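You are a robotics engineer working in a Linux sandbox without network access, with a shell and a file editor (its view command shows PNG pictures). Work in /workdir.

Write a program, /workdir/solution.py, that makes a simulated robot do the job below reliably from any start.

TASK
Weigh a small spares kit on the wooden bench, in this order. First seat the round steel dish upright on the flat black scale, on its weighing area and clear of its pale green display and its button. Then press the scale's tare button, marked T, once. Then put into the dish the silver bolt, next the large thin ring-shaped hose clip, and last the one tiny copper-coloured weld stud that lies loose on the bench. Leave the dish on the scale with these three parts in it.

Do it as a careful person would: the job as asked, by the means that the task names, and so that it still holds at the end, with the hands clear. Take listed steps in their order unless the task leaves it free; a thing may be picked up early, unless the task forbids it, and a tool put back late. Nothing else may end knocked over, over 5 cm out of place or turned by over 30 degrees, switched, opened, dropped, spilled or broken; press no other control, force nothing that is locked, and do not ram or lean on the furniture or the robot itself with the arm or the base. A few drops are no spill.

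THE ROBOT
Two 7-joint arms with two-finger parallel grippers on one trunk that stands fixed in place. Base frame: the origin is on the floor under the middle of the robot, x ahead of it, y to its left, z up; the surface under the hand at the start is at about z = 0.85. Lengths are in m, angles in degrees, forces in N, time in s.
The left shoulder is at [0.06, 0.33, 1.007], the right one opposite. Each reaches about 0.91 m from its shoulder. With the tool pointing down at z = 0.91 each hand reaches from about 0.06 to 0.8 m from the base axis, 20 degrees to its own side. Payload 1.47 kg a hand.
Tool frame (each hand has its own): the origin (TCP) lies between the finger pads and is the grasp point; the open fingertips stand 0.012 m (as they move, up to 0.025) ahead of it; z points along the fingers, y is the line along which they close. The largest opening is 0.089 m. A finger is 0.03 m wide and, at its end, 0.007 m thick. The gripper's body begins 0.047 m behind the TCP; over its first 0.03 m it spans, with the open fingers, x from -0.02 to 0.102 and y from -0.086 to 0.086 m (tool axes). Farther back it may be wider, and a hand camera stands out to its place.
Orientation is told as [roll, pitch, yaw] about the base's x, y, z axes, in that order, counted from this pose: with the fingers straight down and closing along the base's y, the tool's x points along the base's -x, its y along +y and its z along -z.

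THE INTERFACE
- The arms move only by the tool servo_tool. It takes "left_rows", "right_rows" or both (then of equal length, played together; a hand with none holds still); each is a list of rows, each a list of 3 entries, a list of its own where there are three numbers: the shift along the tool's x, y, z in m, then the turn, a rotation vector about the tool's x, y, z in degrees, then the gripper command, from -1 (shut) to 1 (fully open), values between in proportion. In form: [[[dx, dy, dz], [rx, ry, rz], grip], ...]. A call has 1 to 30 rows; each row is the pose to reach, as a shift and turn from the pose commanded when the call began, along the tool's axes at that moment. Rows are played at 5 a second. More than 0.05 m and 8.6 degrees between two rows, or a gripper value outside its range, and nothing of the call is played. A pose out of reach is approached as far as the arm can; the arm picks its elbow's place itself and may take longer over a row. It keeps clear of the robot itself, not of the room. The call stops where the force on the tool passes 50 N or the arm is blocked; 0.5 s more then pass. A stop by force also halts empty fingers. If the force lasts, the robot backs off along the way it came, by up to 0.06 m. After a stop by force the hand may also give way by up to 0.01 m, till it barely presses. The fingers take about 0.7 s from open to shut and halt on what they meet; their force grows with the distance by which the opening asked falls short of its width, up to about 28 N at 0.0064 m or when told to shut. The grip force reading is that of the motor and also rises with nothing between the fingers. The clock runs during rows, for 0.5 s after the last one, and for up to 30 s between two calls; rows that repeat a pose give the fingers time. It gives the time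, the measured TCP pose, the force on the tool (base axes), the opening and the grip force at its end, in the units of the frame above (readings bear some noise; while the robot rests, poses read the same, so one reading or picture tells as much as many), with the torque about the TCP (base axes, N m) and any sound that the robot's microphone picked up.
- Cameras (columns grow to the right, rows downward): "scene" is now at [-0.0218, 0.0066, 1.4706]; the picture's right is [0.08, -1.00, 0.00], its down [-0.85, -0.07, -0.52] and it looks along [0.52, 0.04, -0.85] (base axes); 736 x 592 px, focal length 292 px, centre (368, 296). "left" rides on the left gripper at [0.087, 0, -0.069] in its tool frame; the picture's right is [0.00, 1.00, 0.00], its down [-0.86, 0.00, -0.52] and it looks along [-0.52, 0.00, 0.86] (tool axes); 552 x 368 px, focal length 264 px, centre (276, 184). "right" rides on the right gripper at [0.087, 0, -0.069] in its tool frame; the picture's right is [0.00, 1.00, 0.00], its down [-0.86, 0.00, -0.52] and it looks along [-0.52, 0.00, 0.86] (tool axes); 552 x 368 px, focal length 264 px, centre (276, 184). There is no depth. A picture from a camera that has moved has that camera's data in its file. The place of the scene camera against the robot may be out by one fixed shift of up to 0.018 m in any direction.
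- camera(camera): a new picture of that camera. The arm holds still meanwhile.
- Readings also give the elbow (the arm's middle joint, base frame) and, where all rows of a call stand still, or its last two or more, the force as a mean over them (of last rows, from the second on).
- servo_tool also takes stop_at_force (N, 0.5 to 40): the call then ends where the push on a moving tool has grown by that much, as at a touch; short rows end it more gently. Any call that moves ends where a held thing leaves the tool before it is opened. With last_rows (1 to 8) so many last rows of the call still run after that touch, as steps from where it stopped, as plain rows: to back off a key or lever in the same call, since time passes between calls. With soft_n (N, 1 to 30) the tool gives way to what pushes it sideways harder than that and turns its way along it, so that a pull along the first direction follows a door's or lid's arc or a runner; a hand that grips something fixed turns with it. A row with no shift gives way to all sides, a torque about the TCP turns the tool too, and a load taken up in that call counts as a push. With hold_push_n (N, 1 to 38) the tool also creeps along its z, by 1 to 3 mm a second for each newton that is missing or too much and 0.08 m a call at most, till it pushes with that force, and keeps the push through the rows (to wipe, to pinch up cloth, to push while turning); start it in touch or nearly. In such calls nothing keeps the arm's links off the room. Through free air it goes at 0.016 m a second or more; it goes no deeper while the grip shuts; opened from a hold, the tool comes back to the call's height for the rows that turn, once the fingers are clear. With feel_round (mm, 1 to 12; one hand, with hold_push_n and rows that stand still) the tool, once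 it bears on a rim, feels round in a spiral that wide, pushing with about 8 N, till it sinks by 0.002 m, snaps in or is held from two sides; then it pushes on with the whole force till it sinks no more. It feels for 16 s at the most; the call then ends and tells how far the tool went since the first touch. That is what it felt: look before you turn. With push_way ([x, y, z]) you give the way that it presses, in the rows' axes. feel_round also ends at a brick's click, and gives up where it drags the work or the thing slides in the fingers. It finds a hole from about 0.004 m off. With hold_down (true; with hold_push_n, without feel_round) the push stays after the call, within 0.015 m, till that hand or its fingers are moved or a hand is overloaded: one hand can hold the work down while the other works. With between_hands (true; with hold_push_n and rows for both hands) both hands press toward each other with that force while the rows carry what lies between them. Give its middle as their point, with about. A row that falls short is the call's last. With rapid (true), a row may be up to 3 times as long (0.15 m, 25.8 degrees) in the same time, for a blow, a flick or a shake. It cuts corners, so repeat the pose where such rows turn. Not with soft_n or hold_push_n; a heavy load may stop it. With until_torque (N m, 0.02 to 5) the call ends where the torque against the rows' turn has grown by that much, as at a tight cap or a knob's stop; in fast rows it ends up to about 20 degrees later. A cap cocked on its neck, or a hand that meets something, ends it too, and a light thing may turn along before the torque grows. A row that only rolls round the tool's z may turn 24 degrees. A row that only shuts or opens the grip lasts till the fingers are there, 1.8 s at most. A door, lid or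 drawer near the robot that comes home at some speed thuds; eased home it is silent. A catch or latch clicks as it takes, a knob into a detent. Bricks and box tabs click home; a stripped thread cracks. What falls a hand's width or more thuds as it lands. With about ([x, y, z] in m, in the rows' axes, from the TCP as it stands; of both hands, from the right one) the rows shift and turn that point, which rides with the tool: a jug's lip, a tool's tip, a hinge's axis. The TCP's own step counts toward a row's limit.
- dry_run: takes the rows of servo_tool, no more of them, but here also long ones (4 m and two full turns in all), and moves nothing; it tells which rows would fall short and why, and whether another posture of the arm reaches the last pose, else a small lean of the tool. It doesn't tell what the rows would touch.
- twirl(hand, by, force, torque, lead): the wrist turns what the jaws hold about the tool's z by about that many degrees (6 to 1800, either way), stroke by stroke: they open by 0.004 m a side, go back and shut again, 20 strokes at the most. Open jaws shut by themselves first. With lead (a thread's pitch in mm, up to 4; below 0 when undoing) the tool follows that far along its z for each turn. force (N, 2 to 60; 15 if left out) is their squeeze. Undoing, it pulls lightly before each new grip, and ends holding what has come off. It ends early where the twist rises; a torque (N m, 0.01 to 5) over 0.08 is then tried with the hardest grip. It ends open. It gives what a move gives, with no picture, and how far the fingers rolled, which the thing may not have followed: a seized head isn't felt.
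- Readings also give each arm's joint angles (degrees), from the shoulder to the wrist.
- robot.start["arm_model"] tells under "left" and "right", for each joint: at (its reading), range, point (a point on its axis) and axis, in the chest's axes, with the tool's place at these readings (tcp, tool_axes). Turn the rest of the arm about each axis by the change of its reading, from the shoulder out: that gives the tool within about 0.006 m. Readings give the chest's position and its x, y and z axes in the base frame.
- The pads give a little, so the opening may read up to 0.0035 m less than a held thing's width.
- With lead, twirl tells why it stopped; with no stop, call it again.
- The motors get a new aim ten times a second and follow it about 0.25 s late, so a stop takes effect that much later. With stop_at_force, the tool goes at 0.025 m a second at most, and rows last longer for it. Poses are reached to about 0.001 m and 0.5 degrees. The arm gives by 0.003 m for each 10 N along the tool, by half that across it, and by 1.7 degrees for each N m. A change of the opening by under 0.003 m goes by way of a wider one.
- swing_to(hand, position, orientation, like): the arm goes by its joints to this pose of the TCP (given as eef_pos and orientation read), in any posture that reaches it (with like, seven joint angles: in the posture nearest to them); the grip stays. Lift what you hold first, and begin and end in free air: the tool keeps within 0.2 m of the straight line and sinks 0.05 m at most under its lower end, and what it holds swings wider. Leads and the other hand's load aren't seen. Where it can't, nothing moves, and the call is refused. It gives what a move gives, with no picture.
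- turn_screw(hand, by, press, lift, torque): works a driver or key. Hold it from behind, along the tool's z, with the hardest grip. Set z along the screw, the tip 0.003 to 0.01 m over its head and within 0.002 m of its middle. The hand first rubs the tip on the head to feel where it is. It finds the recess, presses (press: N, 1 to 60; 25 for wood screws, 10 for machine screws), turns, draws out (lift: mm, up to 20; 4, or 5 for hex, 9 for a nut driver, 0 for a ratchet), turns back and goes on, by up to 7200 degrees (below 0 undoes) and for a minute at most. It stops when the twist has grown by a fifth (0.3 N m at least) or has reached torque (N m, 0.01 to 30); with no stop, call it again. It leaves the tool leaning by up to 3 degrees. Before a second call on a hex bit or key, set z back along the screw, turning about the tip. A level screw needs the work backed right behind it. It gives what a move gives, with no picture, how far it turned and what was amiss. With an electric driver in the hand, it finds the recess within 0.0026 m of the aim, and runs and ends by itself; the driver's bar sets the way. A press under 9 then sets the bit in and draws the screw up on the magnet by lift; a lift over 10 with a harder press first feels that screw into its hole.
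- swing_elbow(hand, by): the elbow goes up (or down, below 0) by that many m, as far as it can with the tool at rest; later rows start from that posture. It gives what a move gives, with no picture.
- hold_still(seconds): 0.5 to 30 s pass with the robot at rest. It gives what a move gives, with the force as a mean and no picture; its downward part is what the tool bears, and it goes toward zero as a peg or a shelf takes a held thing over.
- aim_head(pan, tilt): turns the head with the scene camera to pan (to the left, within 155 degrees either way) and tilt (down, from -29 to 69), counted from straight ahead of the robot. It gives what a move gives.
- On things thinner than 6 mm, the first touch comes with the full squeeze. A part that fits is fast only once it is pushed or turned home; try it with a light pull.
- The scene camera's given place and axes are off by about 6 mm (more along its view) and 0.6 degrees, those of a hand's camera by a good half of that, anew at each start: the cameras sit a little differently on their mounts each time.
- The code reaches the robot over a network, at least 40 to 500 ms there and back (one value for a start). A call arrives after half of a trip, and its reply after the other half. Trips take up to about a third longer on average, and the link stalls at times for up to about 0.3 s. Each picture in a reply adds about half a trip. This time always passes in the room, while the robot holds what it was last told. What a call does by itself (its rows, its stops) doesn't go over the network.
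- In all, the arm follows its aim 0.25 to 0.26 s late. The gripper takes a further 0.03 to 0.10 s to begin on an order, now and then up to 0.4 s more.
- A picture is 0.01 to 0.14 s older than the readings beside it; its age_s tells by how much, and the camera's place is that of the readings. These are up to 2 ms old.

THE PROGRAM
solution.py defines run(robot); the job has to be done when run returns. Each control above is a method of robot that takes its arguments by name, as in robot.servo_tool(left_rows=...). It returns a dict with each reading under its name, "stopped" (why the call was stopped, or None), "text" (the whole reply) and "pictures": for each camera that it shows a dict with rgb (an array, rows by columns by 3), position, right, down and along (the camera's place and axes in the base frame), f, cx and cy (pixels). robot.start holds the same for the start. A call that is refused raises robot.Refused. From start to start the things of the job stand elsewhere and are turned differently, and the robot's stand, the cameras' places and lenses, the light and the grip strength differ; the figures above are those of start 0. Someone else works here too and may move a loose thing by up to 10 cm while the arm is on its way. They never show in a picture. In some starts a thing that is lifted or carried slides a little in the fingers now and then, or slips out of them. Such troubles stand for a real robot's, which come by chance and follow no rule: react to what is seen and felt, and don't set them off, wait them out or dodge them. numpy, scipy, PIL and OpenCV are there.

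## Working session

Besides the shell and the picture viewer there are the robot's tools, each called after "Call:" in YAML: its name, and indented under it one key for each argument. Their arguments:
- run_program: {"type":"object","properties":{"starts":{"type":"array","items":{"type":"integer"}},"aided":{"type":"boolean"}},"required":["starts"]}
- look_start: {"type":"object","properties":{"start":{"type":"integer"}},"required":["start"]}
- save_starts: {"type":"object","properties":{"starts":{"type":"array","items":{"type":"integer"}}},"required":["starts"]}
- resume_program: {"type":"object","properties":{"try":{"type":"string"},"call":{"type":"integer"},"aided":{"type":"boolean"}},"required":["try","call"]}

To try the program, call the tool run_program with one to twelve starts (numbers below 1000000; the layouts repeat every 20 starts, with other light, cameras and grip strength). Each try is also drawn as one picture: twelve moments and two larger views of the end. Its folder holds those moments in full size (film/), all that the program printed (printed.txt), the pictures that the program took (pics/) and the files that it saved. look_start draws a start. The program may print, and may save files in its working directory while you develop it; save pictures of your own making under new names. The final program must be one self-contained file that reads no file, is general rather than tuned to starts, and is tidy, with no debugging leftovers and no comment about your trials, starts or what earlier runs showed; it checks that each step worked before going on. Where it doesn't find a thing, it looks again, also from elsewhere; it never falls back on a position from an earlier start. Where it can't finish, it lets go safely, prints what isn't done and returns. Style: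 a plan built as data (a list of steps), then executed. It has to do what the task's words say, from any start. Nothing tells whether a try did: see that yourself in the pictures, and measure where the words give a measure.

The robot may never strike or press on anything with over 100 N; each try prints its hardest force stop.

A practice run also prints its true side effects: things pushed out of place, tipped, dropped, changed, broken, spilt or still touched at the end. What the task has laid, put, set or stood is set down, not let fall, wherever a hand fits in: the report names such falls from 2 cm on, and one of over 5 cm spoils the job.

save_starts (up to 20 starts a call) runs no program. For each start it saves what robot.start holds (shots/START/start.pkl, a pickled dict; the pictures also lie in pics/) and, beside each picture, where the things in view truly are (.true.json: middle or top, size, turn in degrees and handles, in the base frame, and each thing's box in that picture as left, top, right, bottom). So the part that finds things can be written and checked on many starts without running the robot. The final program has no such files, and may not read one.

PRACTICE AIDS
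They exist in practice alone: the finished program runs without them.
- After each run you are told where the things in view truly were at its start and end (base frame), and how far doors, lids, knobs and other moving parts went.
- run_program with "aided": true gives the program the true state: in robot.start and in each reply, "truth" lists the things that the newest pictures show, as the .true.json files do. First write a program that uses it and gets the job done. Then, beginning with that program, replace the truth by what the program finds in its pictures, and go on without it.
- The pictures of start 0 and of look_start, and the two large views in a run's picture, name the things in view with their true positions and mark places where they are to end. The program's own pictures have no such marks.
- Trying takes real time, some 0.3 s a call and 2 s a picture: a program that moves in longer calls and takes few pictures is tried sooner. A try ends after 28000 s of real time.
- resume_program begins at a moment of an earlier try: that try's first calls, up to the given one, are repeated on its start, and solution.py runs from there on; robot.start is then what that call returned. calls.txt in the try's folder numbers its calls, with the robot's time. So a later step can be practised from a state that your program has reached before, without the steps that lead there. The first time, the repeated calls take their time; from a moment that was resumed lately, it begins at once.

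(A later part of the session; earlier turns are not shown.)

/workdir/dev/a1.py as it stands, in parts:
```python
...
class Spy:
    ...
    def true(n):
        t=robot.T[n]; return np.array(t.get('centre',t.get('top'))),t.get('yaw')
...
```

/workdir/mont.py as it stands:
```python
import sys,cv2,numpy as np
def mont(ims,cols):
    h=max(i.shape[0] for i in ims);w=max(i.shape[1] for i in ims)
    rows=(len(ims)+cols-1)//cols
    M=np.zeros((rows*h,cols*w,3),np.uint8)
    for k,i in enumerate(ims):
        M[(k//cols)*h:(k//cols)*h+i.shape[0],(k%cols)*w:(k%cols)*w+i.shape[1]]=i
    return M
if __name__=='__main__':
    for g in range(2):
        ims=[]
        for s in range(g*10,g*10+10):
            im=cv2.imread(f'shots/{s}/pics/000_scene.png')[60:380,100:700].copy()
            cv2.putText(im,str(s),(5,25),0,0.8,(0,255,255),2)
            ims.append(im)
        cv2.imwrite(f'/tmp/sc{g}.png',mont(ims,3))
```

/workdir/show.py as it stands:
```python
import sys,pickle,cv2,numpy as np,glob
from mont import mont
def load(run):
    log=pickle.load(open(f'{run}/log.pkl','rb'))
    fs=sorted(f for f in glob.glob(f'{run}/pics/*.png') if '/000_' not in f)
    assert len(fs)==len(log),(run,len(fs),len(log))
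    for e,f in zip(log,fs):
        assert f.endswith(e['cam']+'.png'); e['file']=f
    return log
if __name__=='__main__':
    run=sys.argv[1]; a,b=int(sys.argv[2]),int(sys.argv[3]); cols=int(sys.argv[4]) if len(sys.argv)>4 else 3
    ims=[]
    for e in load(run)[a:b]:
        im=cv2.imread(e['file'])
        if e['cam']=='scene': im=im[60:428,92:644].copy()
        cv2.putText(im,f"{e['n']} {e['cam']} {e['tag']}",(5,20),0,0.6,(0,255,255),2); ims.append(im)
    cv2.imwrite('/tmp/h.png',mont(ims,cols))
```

Call:
run_program:
  starts: [23,9]
  aided: true

```text
start 23: the program ran to its end; ended at 7 s after 6 calls; force stops 0; side effects: none; picture: runs/012_start23/film.png
truly, at the start (base frame, m): steel parts dish middle [0.63, 0.125, 0.871], turned 15.0 degrees; parts scale pan top [0.668, -0.069, 0.868], turned -90.0 degrees; parts scale tare button middle [0.564, -0.124, 0.869], slid to -0.0 (shut 0.0, open 0.002); bolt middle [0.476, 0.146, 0.859], turned -101.0 degrees; parts dish top [0.63, 0.125, 0.864], turned 15.0 degrees; hose clip middle [0.408, -0.139, 0.856], turned -53.0 degrees; weld stud middle [0.374, -0.344, 0.853], turned 67.0 degrees; right feeder hopper gate middle [0.674, 0.876, 1.044], slid to -0.0 (shut 0.0, open 0.04); parts scale middle [0.65, -0.069, 0.859], turned -90.0 degrees; cross screwdriver middle [0.72, -0.269, 0.865], turned 2.0 degrees; right feeder level paddle middle [0.632, 0.919, 0.887], turned to -0.0 degrees (shut 0.0, open 14.0); spanner middle [0.72, -0.219, 0.854], turned 0.0 degrees; sample jug middle [0.68, 0.33, 0.922], turned -70.0 degrees
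truly, at the end (base frame, m): steel parts dish middle [0.63, 0.125, 0.871], turned 15.0 degrees; parts scale pan top [0.668, -0.069, 0.868], turned -90.0 degrees; bolt middle [0.476, 0.146, 0.859], turned -101.0 degrees; parts dish top [0.63, 0.125, 0.864], turned 15.0 degrees; right feeder hopper gate middle [0.674, 0.876, 1.044], slid to -0.0 (shut 0.0, open 0.04); right feeder hopper lid middle [0.63, 0.884, 1.268], turned to -0.0 degrees (shut 0.0, open 110.0); parts scale middle [0.65, -0.069, 0.859], turned -90.0 degrees; right feeder level paddle middle [0.632, 0.919, 0.887], turned to -0.0 degrees (shut 0.0, open 14.0); sample jug middle [0.68, 0.33, 0.922], turned -70.0 degrees
truly, parts that move: parts scale tare button slides from 0 (shut) to 2 (open) mm: -0 at the start, -0 to -0 on the way, -0 at the end; right feeder hopper gate slides from 0 (shut) to 40 (open) mm: -0 at the start, -0 to -0 on the way, -0 at the end; right feeder level paddle turns from 0 (shut) to 14 (open) degrees: -0 at the start, -0 to -0 on the way, -0 at the end; right feeder hopper lid turns from 0 (shut) to 110 (open) degrees: -0 at the start, -0 to -0 on the way, -0 at the end

start 9: the program ran to its end; ended at 8 s after 6 calls; force stops 0; side effects: none; picture: runs/012_start9/film.png
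truly, at the start (base frame, m): steel parts dish middle [0.621, 0.15, 0.871], turned 4.0 degrees; parts scale pan top [0.623, -0.04, 0.868], turned -90.0 degrees; parts scale tare button middle [0.519, -0.095, 0.869], slid to -0.0 (shut 0.0, open 0.002); bolt middle [0.368, 0.103, 0.859], turned 39.0 degrees; parts dish top [0.621, 0.15, 0.864], turned 4.0 degrees; hose clip middle [0.477, -0.213, 0.856], turned -166.0 degrees; weld stud middle [0.455, 0.081, 0.853], turned 178.0 degrees; parts scale middle [0.605, -0.04, 0.859], turned -90.0 degrees; cross screwdriver middle [0.675, -0.24, 0.865], turned 2.0 degrees; spanner middle [0.675, -0.19, 0.854], turned 0.0 degrees; sample jug middle [0.635, 0.36, 0.922], turned -70.0 degrees
truly, at the end (base frame, m): steel parts dish middle [0.621, 0.15, 0.871], turned 4.0 degrees; parts scale pan top [0.623, -0.04, 0.868], turned -90.0 degrees; parts dish top [0.621, 0.15, 0.864], turned 4.0 degrees; weld stud middle [0.455, 0.081, 0.853], turned 178.0 degrees; parts scale middle [0.605, -0.04, 0.859], turned -90.0 degrees; sample jug middle [0.635, 0.36, 0.922], turned -70.0 degrees; nut middle [0.745, 0.13, 0.854], turned -80.0 degrees
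truly, parts that move: parts scale tare button slides from 0 (shut) to 2 (open) mm: -0 at the start, -0 to -0 on the way, -0 at the end
```

```bash
cd /workdir && python3 - <<'E'
import pickle,cv2,glob
from mont import mont
ims=[]
for r in sorted(glob.glob('runs/011_*')):
    P=pickle.load(open(r+'/P.pkl','rb')); print(r,[p['position'] for p in P]); ims+=[p['rgb'][...,::-1] for p in P[:2]]
cv2.imwrite('/tmp/h.png',mont(ims,2))
E
```

```text
Traceback (most recent call last):
  File "<stdin>", line 6, in <module>
  File "/workdir/mont.py", line 3, in mont
    h=max(i.shape[0] for i in ims);w=max(i.shape[1] for i in ims)
ValueError: max() iterable argument is empty
```

View /tmp/h.png

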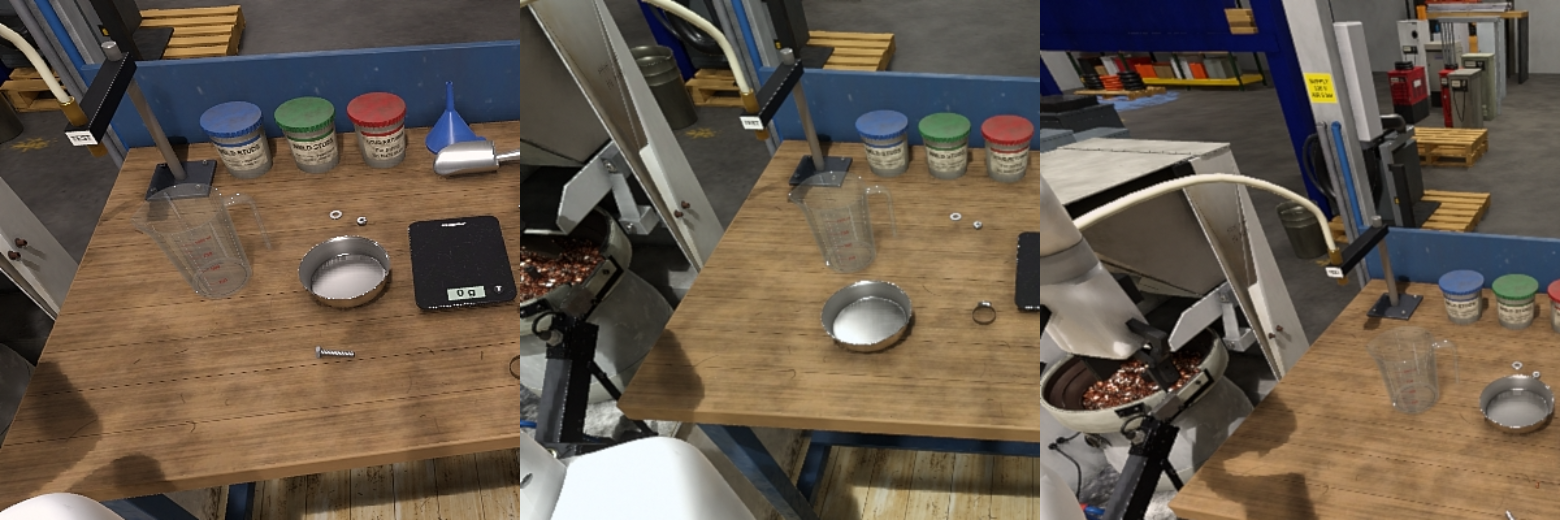

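```bash
cd /workdir && python3 - <<'E'
import pickle,cv2,glob
from mont import mont
ims=[]
for r in sorted(glob.glob('runs/012_*')):
    P=pickle.load(open(r+'/P.pkl','rb')); print(r,[p['position'] for p in P]); ims+=[p['rgb'][...,::-1] for p in P[:2]]
cv2.imwrite('/tmp/h.png',mont(ims,2))
E
```

```text
runs/012_start23 [array([-0.0367,  0.0932,  1.5297]), array([ 0.4677, -0.072 ,  1.2612]), array([-0.1218,  0.1121,  1.5297])]
runs/012_start9 [array([-0.0367,  0.0932,  1.5297]), array([ 0.4649, -0.0705,  1.2624]), array([-0.1219,  0.112 ,  1.5297])]
```

View /tmp/h.png

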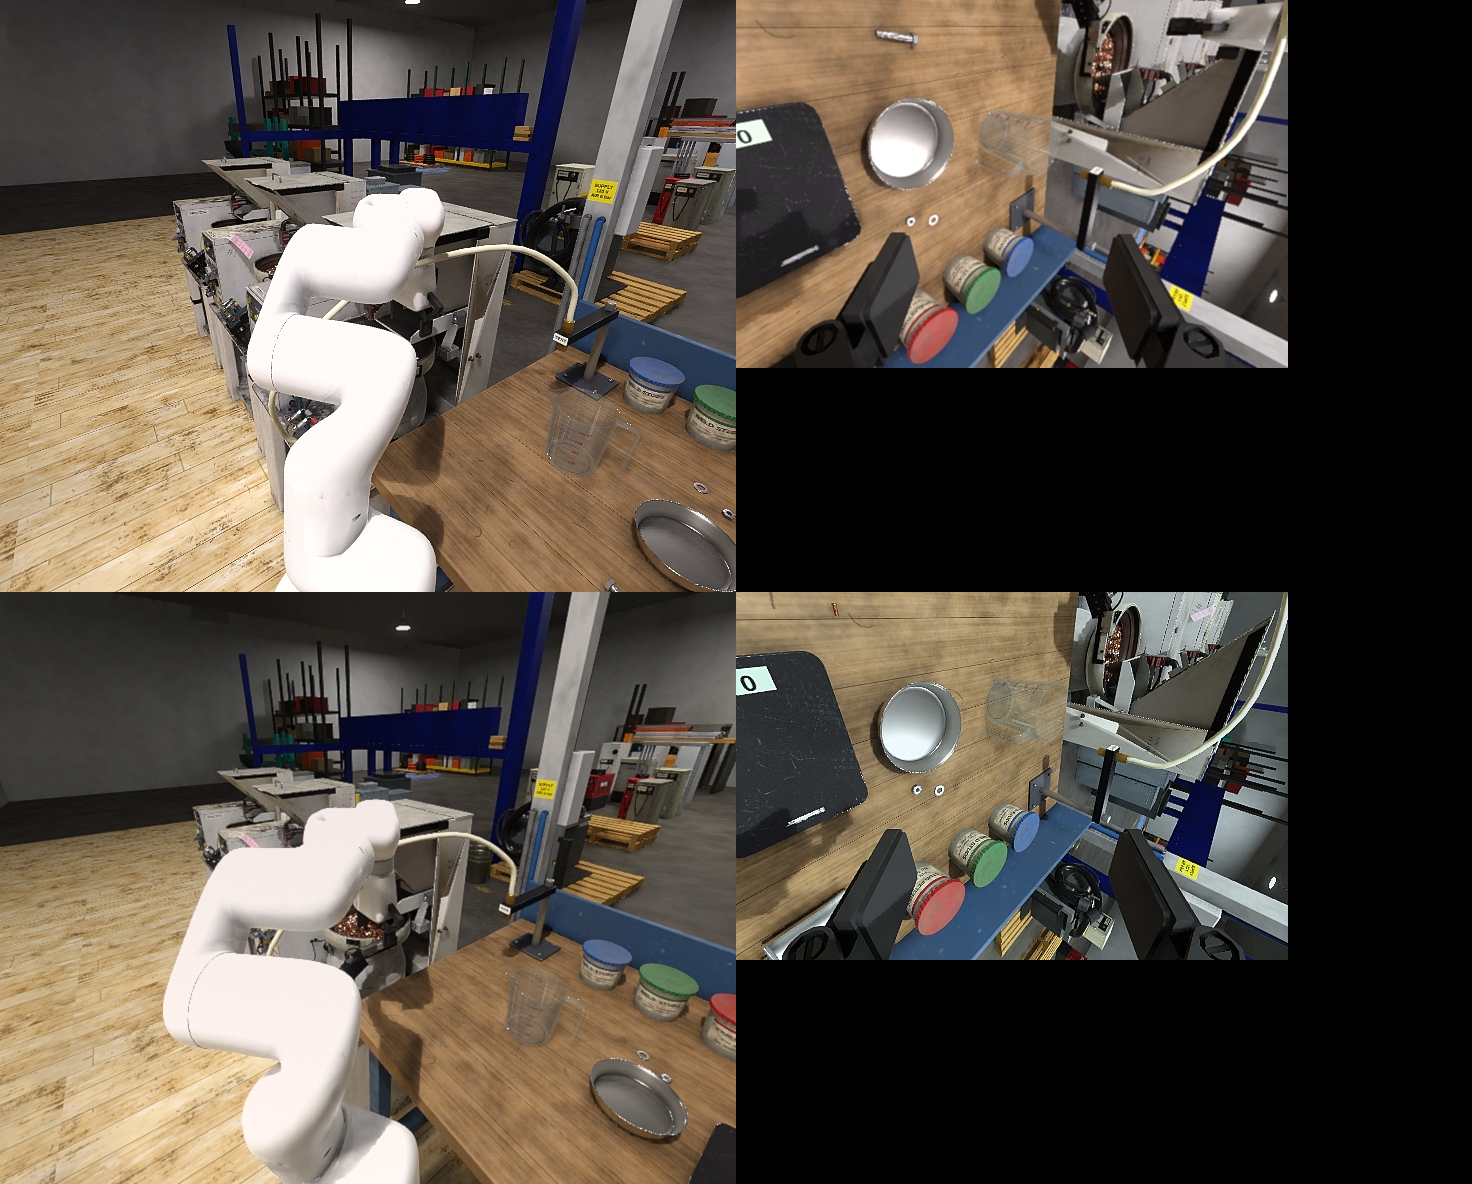

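```bash
cd /workdir && cat > /tmp/t.py <<'E'
import pickle,numpy as np
def ray(p,u,v): return p['along']*p['f']+(u-p['cx'])*p['right']+(v-p['cy'])*p['down']
def proj(p,X):
    d=X-p['position']; z=d@p['along']; return np.c_[p['cx']+p['f']*(d@p['right'])/z,p['cy']+p['f']*(d@p['down'])/z]
data={'23':([(571,318),(574,295),(565,272),(545,255),(520,247),(495,246),(470,250),(450,254),(420,261),(340,305),(275,392),(272,415)],[(1112,185),(1145,193),(1175,185),(1210,162),(1240,130),(1263,95),(1276,60),(1284,25),(1287,0)],0),
'9':([(514,895),(513,865),(500,845),(470,835),(440,836),(410,842),(398,845),(275,935)],[(1130,762),(1160,767),(1200,752),(1230,728),(1255,698),(1272,660),(1283,620),(1287,595)],592)}
for r,(S,R,o) in data.items():
    P=pickle.load(open(f'/workdir/runs/012_start{r}/P.pkl','rb')); R=np.array(R,float)-[736,o]
    C=np.vstack([np.linspace(a,b,40) for a,b in zip(R,R[1:])])
    for u,v in S:
        d=ray(P[0],u,v-o); d/=np.linalg.norm(d); X=P[0]['position']+np.linspace(0.4,1.3,900)[:,None]*d
        e=np.linalg.norm(proj(P[1],X)[:,None]-C[None],axis=2).min(1); print(r,(u,v),X[e.argmin()].round(3),e.min().round(1))
E
python3 /tmp/t.py; python3 - <<'E'
import pickle,cv2,glob
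from mont import mont
ims=[pickle.load(open(r+'/P.pkl','rb'))[2]['rgb'][100:500,200:,::-1] for r in sorted(glob.glob('/workdir/runs/012_*'))]
cv2.imwrite('/tmp/h.png',mont(ims,2))
E
```

```text
23 (571, 318) [0.768 0.447 1.126] 0.0
23 (574, 295) [0.758 0.449 1.185] 0.1
23 (565, 272) [0.664 0.433 1.264] 3.7
23 (545, 255) [0.698 0.498 1.273] 10.6
23 (520, 247) [0.722 0.574 1.267] 5.4
23 (495, 246) [0.888 0.76  1.192] 0.1
23 (470, 250) [0.555 0.578 1.29 ] 0.3
23 (450, 254) [0.513 0.592 1.286] 0.2
23 (420, 261) [0.458 0.619 1.274] 0.1
23 (340, 305) [0.348 0.75  1.155] 70.4
23 (275, 392) [0.212 0.858 0.904] 174.4
23 (272, 415) [0.192 0.845 0.849] 196.4
9 (514, 895) [0.467 0.377 1.274] 0.1
9 (513, 865) [0.709 0.532 1.227] 0.1
9 (500, 845) [0.651 0.539 1.287] 10.7
9 (470, 835) [0.675 0.646 1.282] 4.6
9 (440, 836) [0.577 0.66  1.292] 0.2
9 (410, 842) [0.496 0.679 1.286] 0.2
9 (398, 845) [0.467 0.688 1.282] 0.1
9 (275, 935) [0.229 0.957 0.975] 136.9
```

View /tmp/h.png

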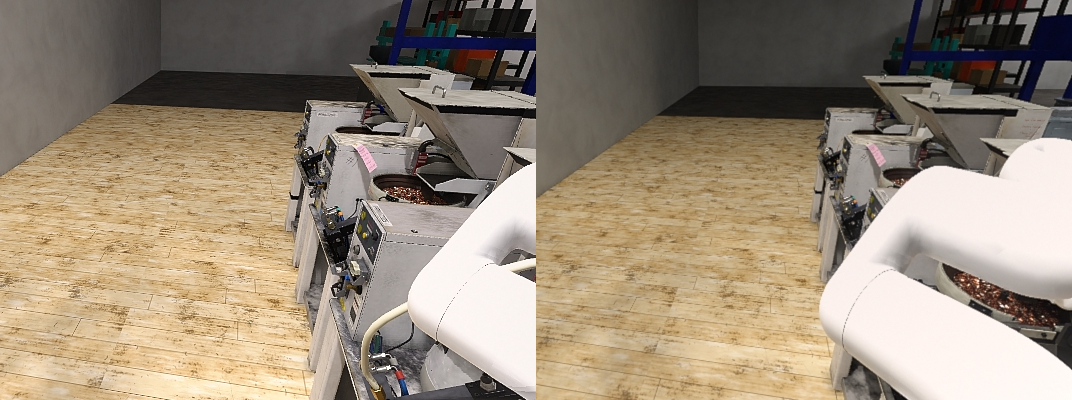

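Call:
save_starts:
  starts: [63,83,103,123,143,66,86,106,126,146,65,85,105,53,73,93,61,81,69,89]

```text
shots/63: start.pkl, pics/000_scene.true.json, pics/000_right.true.json, pics/000_left.true.json
shots/83: start.pkl, pics/000_scene.true.json, pics/000_right.true.json, pics/000_left.true.json
shots/103: start.pkl, pics/000_scene.true.json, pics/000_right.true.json, pics/000_left.true.json
shots/123: start.pkl, pics/000_scene.true.json, pics/000_right.true.json, pics/000_left.true.json
shots/143: start.pkl, pics/000_scene.true.json, pics/000_right.true.json, pics/000_left.true.json
shots/66: start.pkl, pics/000_scene.true.json, pics/000_right.true.json, pics/000_left.true.json
shots/86: start.pkl, pics/000_scene.true.json, pics/000_right.true.json, pics/000_left.true.json
shots/106: start.pkl, pics/000_scene.true.json, pics/000_right.true.json, pics/000_left.true.json
shots/126: start.pkl, pics/000_scene.true.json, pics/000_right.true.json, pics/000_left.true.json
shots/146: start.pkl, pics/000_scene.true.json, pics/000_right.true.json, pics/000_left.true.json
shots/65: start.pkl, pics/000_scene.true.json, pics/000_right.true.json, pics/000_left.true.json
shots/85: start.pkl, pics/000_scene.true.json, pics/000_right.true.json, pics/000_left.true.json
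shots/105: start.pkl, pics/000_scene.true.json, pics/000_right.true.json, pics/000_left.true.json
shots/53: start.pkl, pics/000_scene.true.json, pics/000_right.true.json, pics/000_left.true.json
shots/73: start.pkl, pics/000_scene.true.json, pics/000_right.true.json, pics/000_left.true.json
shots/93: start.pkl, pics/000_scene.true.json, pics/000_right.true.json, pics/000_left.true.json
shots/61: start.pkl, pics/000_scene.true.json, pics/000_right.true.json, pics/000_left.true.json
shots/81: start.pkl, pics/000_scene.true.json, pics/000_right.true.json, pics/000_left.true.json
shots/69: start.pkl, pics/000_scene.true.json, pics/000_right.true.json, pics/000_left.true.json
shots/89: start.pkl, pics/000_scene.true.json, pics/000_right.true.json, pics/000_left.true.json
```

Call:
save_starts:
  starts: [50,51,52,54,55,56,57,58,59,60,62,64,67,68,70,71,72,74,75,76]

```text
shots/50: start.pkl, pics/000_scene.true.json, pics/000_right.true.json, pics/000_left.true.json
shots/51: start.pkl, pics/000_scene.true.json, pics/000_right.true.json, pics/000_left.true.json
shots/52: start.pkl, pics/000_scene.true.json, pics/000_right.true.json, pics/000_left.true.json
shots/54: start.pkl, pics/000_scene.true.json, pics/000_right.true.json, pics/000_left.true.json
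shots/55: start.pkl, pics/000_scene.true.json, pics/000_right.true.json, pics/000_left.true.json
shots/56: start.pkl, pics/000_scene.true.json, pics/000_right.true.json, pics/000_left.true.json
shots/57: start.pkl, pics/000_scene.true.json, pics/000_right.true.json, pics/000_left.true.json
shots/58: start.pkl, pics/000_scene.true.json, pics/000_right.true.json, pics/000_left.true.json
shots/59: start.pkl, pics/000_scene.true.json, pics/000_right.true.json, pics/000_left.true.json
shots/60: start.pkl, pics/000_scene.true.json, pics/000_right.true.json, pics/000_left.true.json
shots/62: start.pkl, pics/000_scene.true.json, pics/000_right.true.json, pics/000_left.true.json
shots/64: start.pkl, pics/000_scene.true.json, pics/000_right.true.json, pics/000_left.true.json
shots/67: start.pkl, pics/000_scene.true.json, pics/000_right.true.json, pics/000_left.true.json
shots/68: start.pkl, pics/000_scene.true.json, pics/000_right.true.json, pics/000_left.true.json
shots/70: start.pkl, pics/000_scene.true.json, pics/000_right.true.json, pics/000_left.true.json
shots/71: start.pkl, pics/000_scene.true.json, pics/000_right.true.json, pics/000_left.true.json
shots/72: start.pkl, pics/000_scene.true.json, pics/000_right.true.json, pics/000_left.true.json
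shots/74: start.pkl, pics/000_scene.true.json, pics/000_right.true.json, pics/000_left.true.json
shots/75: start.pkl, pics/000_scene.true.json, pics/000_right.true.json, pics/000_left.true.json
shots/76: start.pkl, pics/000_scene.true.json, pics/000_right.true.json, pics/000_left.true.json
```

```bash
cd /workdir && python3 - <<'E'
import pickle,json,glob
seen={}
n=0
for s in sorted(int(p.split('/')[1]) for p in glob.glob('shots/*')):
    d=pickle.load(open(f'shots/{s}/start.pkl','rb')); n+=1
    if d['left_eef_pos'][1]>0.3 or d['right_eef_pos'][1]<-0.33 or d['left_joint angles'][6]>0 or d['right_joint angles'][6]>0:
        print(s,s%20,[[round(x,2) for x in d[k]] for k in('left_eef_pos','right_eef_pos')],round(d['left_joint angles'][6]),round(d['right_joint angles'][6]))
    for f in glob.glob(f'shots/{s}/pics/*.true.json'):
        T=json.load(open(f)); T=T if isinstance(T,list) else T.get('things',T)
        for t in T:
            if 'feeder' in t['name'] or 'test' in t['name'].lower(): seen.setdefault(t['name'],(s,{k:v for k,v in t.items() if k not in('name','box')}))
print(n)
for k,v in seen.items(): print(k,v)
E
```

```text
1 1 [[0.37, 0.58, 1.07], [0.34, -0.19, 1.16]] 141 -138
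5 5 [[0.41, 0.53, 1.07], [0.31, -0.24, 1.17]] 143 -138
9 9 [[0.34, 0.61, 1.12], [0.36, -0.15, 1.11]] 137 -140
19 19 [[0.35, 0.6, 1.12], [0.37, -0.12, 1.08]] 139 -140
23 3 [[0.46, 0.65, 1.12], [0.41, -0.22, 1.1]] 140 -140
26 6 [[0.45, 0.67, 1.1], [0.35, -0.18, 1.17]] 137 -138
45 5 [[0.39, 0.06, 1.17], [0.47, -0.41, 1.07]] -142 160
63 3 [[0.46, 0.65, 1.09], [0.36, -0.15, 1.15]] 139 -140
65 5 [[0.39, 0.06, 1.08], [0.4, -0.36, 1.07]] -140 153
67 7 [[0.34, 0.61, 1.09], [0.38, -0.11, 1.1]] 137 -141
69 9 [[0.34, 0.61, 1.13], [0.43, -0.18, 1.07]] 137 -140
76 16 [[0.37, 0.58, 1.11], [0.43, -0.18, 1.08]] 141 -144
93 13 [[0.32, 0.04, 1.18], [0.38, -0.38, 1.17]] -134 150
123 3 [[0.46, 0.65, 1.13], [0.4, -0.22, 1.08]] 140 -139
143 3 [[0.46, 0.65, 1.12], [0.36, -0.16, 1.15]] 140 -137
146 6 [[0.28, 0.52, 1.07], [0.34, -0.19, 1.16]] 138 -138
80
right feeder hopper gate (23, {'centre': [0.674, 0.876, 1.044], 'handles': [[0.617, 0.881, 1.083]], 'moves': 'slides', 'axis': [-0.69, 0.0, 0.72], 'now': -0.0, 'shut_open': [0.0, 0.04]})
right feeder level paddle (23, {'centre': [0.632, 0.919, 0.887], 'moves': 'turns', 'axis': [-1.0, 0.0, 0.0], 'pivot': [0.632, 0.996, 0.936], 'now': -0.0, 'shut_open': [0.0, 14.0]})
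right feeder hopper lid (63, {'centre': [0.63, 0.884, 1.268], 'handles': [[0.552, 0.886, 1.296]], 'moves': 'turns', 'axis': [0.0, 1.0, 0.0], 'pivot': [0.804, 0.886, 1.269], 'now': -0.0, 'shut_open': [0.0, 110.0]})
```

```bash
cd /workdir && grep "find bolt" runs/010_start27/out.txt | cut -c1-150 | head -8; grep " pic " runs/010_start27/out.txt | sed -n 9,14p; grep -B14 -A12 -m1 "slipped" runs/010_start30/out.txt | grep -v " pic "| cut -c1-210; python3 - <<'E'
from show import *
A=load('runs/010_start27')
ims=[cv2.imread(e['file']) for e in A if 'look_again' in e['tag'] and 'bolt' in e['tag']][:2]
B=load('runs/010_start30')
ims+=[cv2.imread(e['file']) for e in B if 'look_again' in e['tag'] and 'bolt' in e['tag']][:1]
cv2.imwrite('/tmp/h.png',mont(ims,3))
E
```

```text
     find bolt 0.32 [([0.374, 0.264], 149, 0.96, 0.85)]
     find bolt 0.32 [([0.315, -0.316], -166, 0.41, 0.85)]
     find bolt 0.32 [([0.374, 0.264], 149, 0.96, 0.85)]
     find bolt 0.32 [([0.316, -0.317], -166, 0.42, 0.85)]
     find bolt 0.14 [([0.376, 0.264], 149, 0.98, 0.85)]
     find bolt 0.02 []
     find bolt 0.14 [([0.32, 0.322], 53, 0.3, 0.85), ([0.376, 0.264], 150, 0.97, 0.85)]
     find bolt 0.02 []
23 pic 8 left look_again<seat_dish:dish
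33 pic 9 left look_at<inspect_scale<_spy_insp
41 pic 10 right look_at<inspect_scale<_spy_insp
44 pic 11 left look_at<close_looks<locate:bolt
48 pic 12 left look_again<pick_up<add_part:bolt
52 pic 13 right look_at<inspect_scale<_spy_insp
10 18.9 left move<travel<look_at:dish [0.5513, 0.0949, 1.042] [0, 0, 11] w 0.089 gf 0.1 F [0.2, -0.8, 0.3] [52, 15, -31, 88, 8, 79, -149]
     find dish 0.14 [([0.567, 0.099], 0, 0.78, 0.85)]
13 23.6 left move<travel<seat_dish [0.479, 0.1157, 1.0392] [-21, 0, 80] w 0.0359 gf 0.1 F [-1.7, -0.1, 0.4] [56, -18, -24, 128, -20, 50, -58]
14 30.5 left feel<descend<seat_dish [0.4774, 0.1148, 0.9422] [-21, 0, 80] w 0.0359 gf 0.1 F [0.0, -0.2, 0.4] [55, -11, -25, 139, -21, 33, -55]
     find dish 0.02 [([0.566, 0.092], 0, 0.72, 0.85)]
16 32.2 left move<seat_dish [0.4807, 0.1067, 0.9324] [-21, 0, 80] w 0.0359 gf 0.3 F [0.9, -0.8, -1.2] [55, -8, -25, 138, -21, 32, -54]
17 36.0 left feel<descend<seat_dish [0.4945, 0.1047, 0.894] [-21, 0, 80] w 0.0359 gf 0.0 F [0.5, -0.1, 0.4] [54, -1, -26, 138, -18, 24, -56]
18 37.5 left grip<seat_dish [0.4945, 0.1047, 0.894] [-21, 0, 80] w 0.0039 gf 25.7 F [1.3, 0.3, 1.4] [54, -1, -26, 138, -18, 24, -57]
     truth 19 steel parts dish [0.566, 0.091, 0.871] -> [0.563, 0.092, 0.883] -99.0 16
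19 39.4 left move<seat_dish [0.4934, 0.1046, 0.9377] [-21, 0, 80] w 0.0047 gf 26.9 F [0.4, -0.5, -2.3] [54, -7, -25, 136, -18, 32, -57]
     truth 20 steel parts dish [0.563, 0.092, 0.883] -> [0.56, 0.058, 0.873] -77.0 3
20 41.7 left move<seat_dish [0.4799, -0.0174, 0.9396] [-21, 0, 80] w 0.0 gf 21.3 F [-0.2, -0.2, 0.0] [58, 5, -16, 122, -17, 36, -46] stopped in row 8 (left hand): the held thing left the tool; the commanded pos
seat the dish on the scale: it slipped out of the fingers
21 43.2 left move<let_go<withdraw [0.4638, -0.0107, 0.9858] [-21, 0, 80] w 0.0 gf 21.7 F [0.3, -0.1, 0.4] [59, -1, -15, 122, -18, 43, -45]
22 47.1 left move<travel<look_at [0.4322, -0.0535, 1.0427] [0, 0, -10] w 0.0887 gf 0.0 F [0.0, 0.0, -0.4] [54, 11, -9, 91, 2, 78, -145]
     find scale 0.03 [([0.442, -0.087], 0, 0.96, 0.85), ([0.446, -0.116], 10, 0.63, 0.85)]
     SCALE [ 0.4427 -0.0875] -0.0 108 g offset inf 0.78
24 51.6 left move<travel<look_at:dish [0.5319, -0.0233, 1.0431] [0, 0, 0] w 0.0887 gf 0.1 F [-0.2, -0.1, 0.0] [48, 24, -16, 74, 6, 83, -148]
     find dish 0.14 [([0.563, 0.063], 0, 0.77, 0.85)]
26 55.2 left move<travel<look_at:dish [0.556, 0.0436, 1.0429] [0, 0, 72] w 0.0887 gf 0.0 F [-0.3, 1.2, 0.4] [52, 21, -28, 79, 10, 82, -84]
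     find dish 0.14 [([0.555, 0.061], 0, 0.8, 0.85)]
29 58.7 left move<travel<seat_dish [0.4666, 0.0767, 1.0396] [-21, 0, 80] w 0.0351 gf 0.0 F [0.2, 0.0, -0.6] [61, -15, -23, 126, -20, 51, -52]
```

View /tmp/h.png

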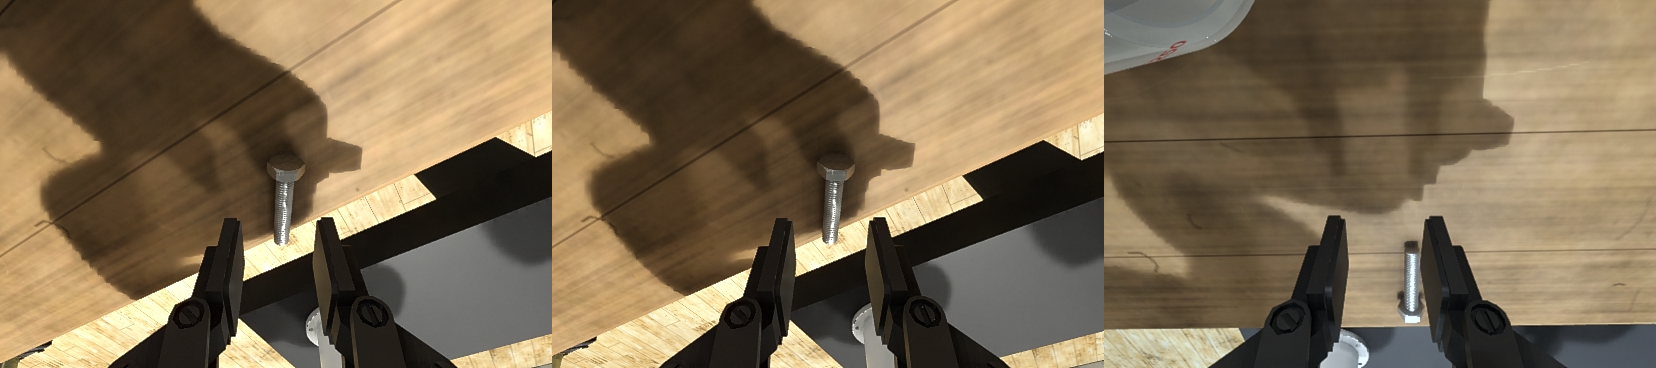

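```bash
cd /workdir && for r in runs/009_* runs/010_*; do echo "${r#runs/} $(grep -m1 'grip<seat_dish' $r/out.txt | sed 's/.*] w/w/; s/ F.*//') $(grep 'truth.*steel parts dish' $r/out.txt | awk '{print $2":"$12,$14}' | tr -d ']' | tr '\n' '|' | cut -c1-130) $(grep -c 'truth.*parts scale' $r/out.txt)"; done; grep -A8 -m1 "grip<seat_dish" runs/010_start28/out.txt | cut -c1-200; grep -n "DISH_WALL\|carry\|0.064" dev/a1.py | head
```

```text
009_start12 w 0.006 gf 27.2 18:0.872 1|19:0.913 0|20:0.915 1|21:0.89 1| 0
009_start13 w 0.0035 gf 22.1 19:0.914 1|20:0.914 1|21:0.889 0| 0
009_start14 w 0.0062 gf 25.7 19:0.915 1|20:0.917 1|21:0.889 1| 0
009_start15 w 0.0036 gf 26.0 30:0.915 0|31:0.916 0|32:0.889 0| 0
009_start16 w 0.0058 gf 27.6 21:0.918 1|22:0.915 1|23:0.889 1| 0
009_start17 w 0.0058 gf 28.2 14:0.871 0|29:0.872 1|30:0.912 0|31:0.909 7|32:0.894 7|33:0.889 0|46:0.891 1|47:0.917 1|48:0.918 1|49:0.89 1| 0
009_start18 w 0.0037 gf 25.8 20:0.914 1|21:0.915 0|22:0.889 0| 0
009_start19 w 0.0045 gf 27.3 21:0.917 0|22:0.917 0|23:0.889 0| 0
010_start20 w 0.0055 gf 26.6 19:0.918 1|20:0.916 1|21:0.89 1| 0
010_start21 w 0.0062 gf 20.8 18:0.873 0|19:0.917 1|20:0.919 1|21:0.889 0| 0
010_start22 w 0.0059 gf 27.8 35:0.916 1|36:0.909 6|37:0.893 6|38:0.889 0| 0
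010_start23   0
010_start24 w 0.0055 gf 27.2 18:0.873 0|19:0.918 1|20:0.917 1|21:0.889 1| 0
010_start25 w 0.004 gf 22.0 19:0.871 1|20:0.917 1|21:0.915 1|22:0.889 0| 0
010_start26   0
010_start27 w 0.0035 gf 23.0 27:0.915 1|28:0.914 0|29:0.889 0| 0
010_start28 w 0.0054 gf 26.7 20:0.874 0|21:0.919 1|22:0.917 1|23:0.889 1| 0
010_start29 w 0.0037 gf 19.7 19:0.914 0|20:0.914 1|21:0.889 0| 0
010_start30 w 0.0039 gf 25.7 19:0.883 16|20:0.873 3|35:0.92 2|36:0.919 2|37:0.89 2| 0
010_start31 w 0.0061 gf 27.3 19:0.916 1|20:0.913 1|21:0.89 1| 0
20 44.3 left grip<seat_dish [0.5205, 0.1397, 0.8957] [-20, 0, 80] w 0.0054 gf 26.7 F [-0.7, 0.6, -0.7] [81, 0, -58, 137, -11, 24, -67]
     truth 21 steel parts dish [0.592, 0.127, 0.874] -> [0.592, 0.126, 0.919] -92.0 1
21 45.9 left move<seat_dish [0.5203, 0.1393, 0.94] [-21, 0, 80] w 0.0054 gf 28.0 F [-0.3, 0.2, -3.3] [79, -8, -55, 134, -22, 32, -60]
     truth 22 steel parts dish [0.592, 0.126, 0.919] -> [0.623, -0.087, 0.917] -92.0 1
22 48.9 left move<seat_dish [0.5513, -0.0744, 0.9375] [-21, 0, 80] w 0.0054 gf 28.3 F [0.2, 0.2, -3.1] [79, 27, -42, 101, 11, 40, -64]
     truth 23 steel parts dish [0.623, -0.087, 0.917] -> [0.623, -0.087, 0.889] -92.0 1
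23 51.8 left feel<seat_dish [0.551, -0.0745, 0.9105] [-21, 0, 80] w 0.0054 gf 27.1 F [0.2, -0.9, -2.3] [79, 30, -42, 102, 14, 38, -66] stopped in row 11 (left hand): the force on the tool changed by a
24 53.5 left grip<let_go<seat_dish [0.5509, -0.0755, 0.9095] [-21, 0, 80] w 0.0149 gf 0.1 F [0.0, 0.1, -0.2] [79, 30, -42, 102, 14, 38, -66]
25 54.7 left move<let_go<seat_dish [0.5331, -0.0721, 0.9568] [-21, 0, 80] w 0.0149 gf 0.0 F [0.1, 0.4, -0.7] [83, 24, -46, 103, 8, 42, -62]
6:DISH_RIM,DISH_HEIGHT,DISH_FLOOR,DISH_WALL=0.072,0.042,0.014,21.0
112:            return pose(xy,base+DISH_HEIGHT+0.002,h.yaw_for(xy,phi+90),-DISH_WALL*unit(phi))
157:    for name,w,open_w,spot,turn in [('bolt',0.010,0.036,0.031*unit(0),90),('hose clip',0.042,0.064,0.02*unit(150),0),('weld stud',0.004,0.024,0.032*unit(260),None)]:
```

```bash
cd /workdir; ls; ls runs | tail -20; cat build.sh; cat dev/p1_head.py
```

```text
build.sh
dev
last.py
lg.sh
mont.py
pics
runs
shots
show.py
solution.py
start0
summ.py
009_start14
009_start15
009_start16
009_start17
009_start18
009_start19
010_start20
010_start21
010_start22
010_start23
010_start24
010_start25
010_start26
010_start27
010_start28
010_start29
010_start30
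010_start31
012_start23
012_start9
#!/bin/bash
cd /workdir; cat dev/p1_head.py dev/p2_vision.py dev/p3_motion.py dev/p4_job.py > dev/final.py
if [ "$1" = final ]; then cp dev/final.py solution.py; else cat dev/final.py dev/spy.py > solution.py; fi
python3 -c "import solution" && wc -l solution.py
"""Weigh a spares kit: seat the dish on the scale, tare, then add the bolt, the hose clip and the weld stud.

Lengths are in m and angles in degrees, in the robot's base frame. Things are found in the hand
cameras' pictures, by laying a picture flat on the plane of the thing and matching its shape there.
"""
from collections import deque, namedtuple
from contextlib import suppress
from copy import copy
from itertools import cycle, product

import cv2
import numpy as np
from scipy.spatial.transform import Rotation

BENCH = 0.85
WORK_AREA = np.array([[0.24, -0.56], [0.84, 0.50]])

# The scale's own frame has its origin in the middle of the display and x toward the weighing area.
SCALE_TOP = BENCH + 0.018
BUTTON_TOP = SCALE_TOP + 0.003
PAN, BUTTON = np.array([0.104, 0.0]), np.array([0.0, -0.055])
DISPLAY_HALF = np.array([0.0125, 0.0305])

DISH_RADIUS, DISH_HEIGHT, DISH_FLOOR = 0.0735, 0.042, 0.014
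DISH_WALL_SLOPE = 21.0
CLIP_RADIUS = 0.0205

FULL_OPENING = 0.089
FINGER_HALF_WIDTH = 0.015


# ---------------------------------------------------------------- geometry

def unit(angle):
    return np.array([np.cos(np.radians(angle)), np.sin(np.radians(angle))])


def bearing(vector):
    return np.degrees(np.arctan2(vector[1], vector[0]))


def wrap(angle, period=360.0):
    return (angle + period / 2) % period - period / 2


def distance(a, b):
    return float(np.hypot(a[0] - b[0], a[1] - b[1]))


def ramp(values, low, high):
    return np.clip((values - low) / (high - low), 0, 1)


def box(a, b, half, centre=(0.0, 0.0), corner=0.0):
    """Signed distance of the points (a, b) from a rounded rectangle, negative inside."""
    da, db = np.abs(a - centre[0]) - half[0] + corner, np.abs(b - centre[1]) - half[1] + corner
    return np.hypot(np.maximum(da, 0), np.maximum(db, 0)) + np.minimum(np.maximum(da, db), 0) - corner


def scale_outline(a, b):
    """Signed distance from the scale's outline, in the scale's frame."""
    return box(a, b, (0.110, 0.084), (0.086, 0.0), corner=0.020)


def fingertip_reach(opening):
    """How far the fingertips stand ahead of the TCP."""
    return float(np.interp(opening, [0.0, 0.02, 0.04, 0.06, 0.075, FULL_OPENING],
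                           [0.0243, 0.0254, 0.0242, 0.0211, 0.0172, 0.0122]))


class Sighting(namedtuple("Sighting", "xy yaw score base")):
    """Where a thing was seen, how it is turned, how well it matched and the height it stands on."""

    def point(self, local):
        return self.xy + local[0] * unit(self.yaw) + local[1] * unit(self.yaw + 90)

    def local(self, x, y):
        dx, dy = x - self.xy[0], y - self.xy[1]
        cos, sin = unit(self.yaw)
        return cos * dx + sin * dy, cos * dy - sin * dx
```

```bash
cd /workdir; cat dev/p3_motion.py
```

```text
# ---------------------------------------------------------------- the hands

# A pose is [x, y, z, yaw, lean x, lean y]: the place of the shut fingers' tips, the hand's turn about
# the vertical, and how far the fingers lean toward x and y. At yaw 0 they close along y.

NOSE = fingertip_reach(0.0)
WRIST = NOSE + 0.247
TOOL_DOWN = np.diag([-1.0, 1.0, -1.0])
TRANSIT, LOOKOUT = BENCH + 0.168, BENCH + 0.22
LONGEST_STRETCH, EASY_STRETCH = 0.69, 0.47
EMPTY_WIDTH = 0.0015


class Setback(Exception):
    """Something did not go as planned; the step may be tried again."""


def pose(xy, z, yaw, lean=(0.0, 0.0)):
    return np.array([xy[0], xy[1], z, yaw, lean[0], lean[1]], float)


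def tool_axes(p):
    turn = Rotation.from_rotvec([p[5], -p[4], 0], degrees=True) * Rotation.from_euler("z", p[3], degrees=True)
    return turn.as_matrix() @ TOOL_DOWN


def raised(p, by):
    return p + [0, 0, by, 0, 0, 0]


def at_height(p, z):
    return raised(p, z - p[2])


def backed(p, by):
    """The pose drawn back along the fingers."""
    return p - np.r_[by * tool_axes(p)[:, 2], 0, 0, 0]


class Hand:
    """One arm with its gripper and camera."""

    def __init__(self, robot, name, side):
        self.robot, self.name, self.side = robot, name, side
        self.shoulder = np.array([0.06, 0.33 * side, 1.007])
        self.opening, self.holding = FULL_OPENING, False
        # The yaw is counted on through whole turns, as the wrist's last joint is.
        place, joints = robot.start[f"{name}_eef_pos"], robot.start[f"{name}_joint angles"]
        self.pose = pose(place, place[2], self.yaw_at(place, joints[6] + 180))
        self.update(robot.start)

    def update(self, reading):
        tool = Rotation.from_euler("xyz", reading[f"{self.name}_orientation"], degrees=True).as_matrix() @ TOOL_DOWN
        lean = np.degrees(np.arccos(np.clip(-tool[2, 2], -1, 1))) * unit(bearing(tool[:, 2]))
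        yaw = -bearing(tool_axes(pose((0, 0), 0, 0, lean)).T @ tool[:, 0])
        self.pose = np.r_[reading[f"{self.name}_eef_pos"] + NOSE * tool[:, 2],
                          self.pose[3] + wrap(yaw - self.pose[3]), lean]
        self.width = reading[f"{self.name}_grip_width"]
        self.heard = reading.get("heard") or ""

    def heading(self, xy):
        return bearing(np.subtract(xy[:2], self.shoulder[:2]))

    def yaw_at(self, xy, turn):
        """The yaw at which the wrist is turned so far outward from the arm's heading."""
        return self.heading(xy) + self.side * turn

    def yaw_along(self, xy, direction):
        """Of the two yaws along a line, the one well within the wrist's range."""
        middle = self.yaw_at(xy, 118)
        return middle + wrap(direction - middle, 180)

    def stretch(self, p):
        return np.linalg.norm(backed(p, WRIST)[:3] - self.shoulder)

    def strain(self, *poses):
        """A cost for how far poses lie from the middle of the arm's reach."""
        return max(((self.stretch(p) - EASY_STRETCH) / 0.3) ** 4 for p in poses)

    def eased(self, p, toward=None):
        """The pose, leaned outward as far as it takes to bring it within reach."""
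        direction = unit(self.heading(p) if toward is None else toward)
        while self.stretch(p) > LONGEST_STRETCH and np.hypot(*p[4:]) < 24:
            p = p + np.r_[0, 0, 0, 0, 2 * direction]
        return p

    def path(self, goals, step, turn=7.5):
        poses, start = [], self.pose
        for goal in goals:
            change = goal - start
            count = int(max(np.linalg.norm(change[:3]) / step, np.hypot(change[3], np.hypot(*change[4:])) / turn)) + 1
            poses += [start + change * k / count for k in range(1, count + 1)]
            start = goal
        return poses

    def call(self, control, poses, **options):
        here, tcp = tool_axes(self.pose), backed(self.pose, NOSE)[:3]
        rows = [[(here.T @ (backed(p, NOSE)[:3] - tcp)).tolist(),
                 Rotation.from_matrix(here.T @ tool_axes(p)).as_rotvec(degrees=True).tolist(),
                 2 * min(self.opening / FULL_OPENING, 1.0) - 1] for p in poses]
        try:
            return control(**{f"{self.name}_rows": rows}, **options)
        except self.robot.Refused as refusal:
            raise Setback(f"a move was refused: {refusal}") from refusal

    def reaches(self, *goals):
        return "every row is in reach" in self.call(self.robot.dry_run, self.path(goals, 1.0, 60))["text"]

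    def play(self, poses, **options):
        """Play rows through the poses, and tell why they stopped early, if they did."""
        reading = self.call(self.robot.servo_tool, poses, **options)
        self.pose = poses[-1]
        self.update(reading)
        if self.holding and self.width < EMPTY_WIDTH:
            self.holding = False
            raise Setback("it slipped out of the fingers")
        return reading["stopped"]

    def move(self, *goals, step=0.035):
        poses = self.path(goals, step)
        for first in range(0, len(poses), 20):
            chunk = poses[first:first + 20]
            stopped = self.play(chunk)
            miss = self.pose - chunk[-1]
            if stopped or np.linalg.norm(miss[:3]) > 0.01 or np.linalg.norm(miss[3:]) > 3:
                raise Setback(stopped or "the arm fell short of a pose")

    def feel(self, goal, force=3.0):
        """Go gently toward a pose, and tell whether something was touched on the way."""
        step = max(0.003, np.linalg.norm((goal - self.pose)[:3]) / 29)
        return bool(self.play(self.path([goal], step), stop_at_force=force))

    def grip(self, opening):
        self.opening, self.holding = opening, False
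        self.play([self.pose])
        self.holding = opening == 0 and self.width >= EMPTY_WIDTH

    def travel(self, goal, opening):
        """Go to a pose at or over the transit height, rising to that height first."""
        rise = [self.eased(at_height(self.pose, TRANSIT))] if self.pose[2] < TRANSIT - 0.01 else []
        self.opening = opening
        self.move(*rise, self.eased(goal))

    def let_go(self):
        """Open a little and draw the fingers straight out."""
        if self.holding:
            self.grip(self.width + (0.020 if self.width < 0.0045 else 0.010))
        self.move(backed(self.pose, 0.05), step=0.02)

    def withdraw(self):
        """Set down whatever is held, right where it is, and get clear."""
        if self.holding:
            self.feel(at_height(self.pose, BENCH - 0.005))
        if self.pose[2] < TRANSIT - 0.05:
            self.let_go()

    def park(self):
        place = (0.40, 0.45 * self.side)
        if distance(self.pose, place) > 0.02:
            self.travel(pose(place, LOOKOUT, self.yaw_at(place, 45)), FULL_OPENING)

    def look(self):
        return View(self.robot.camera(camera=self.name)["pictures"][self.name], self.width)
```

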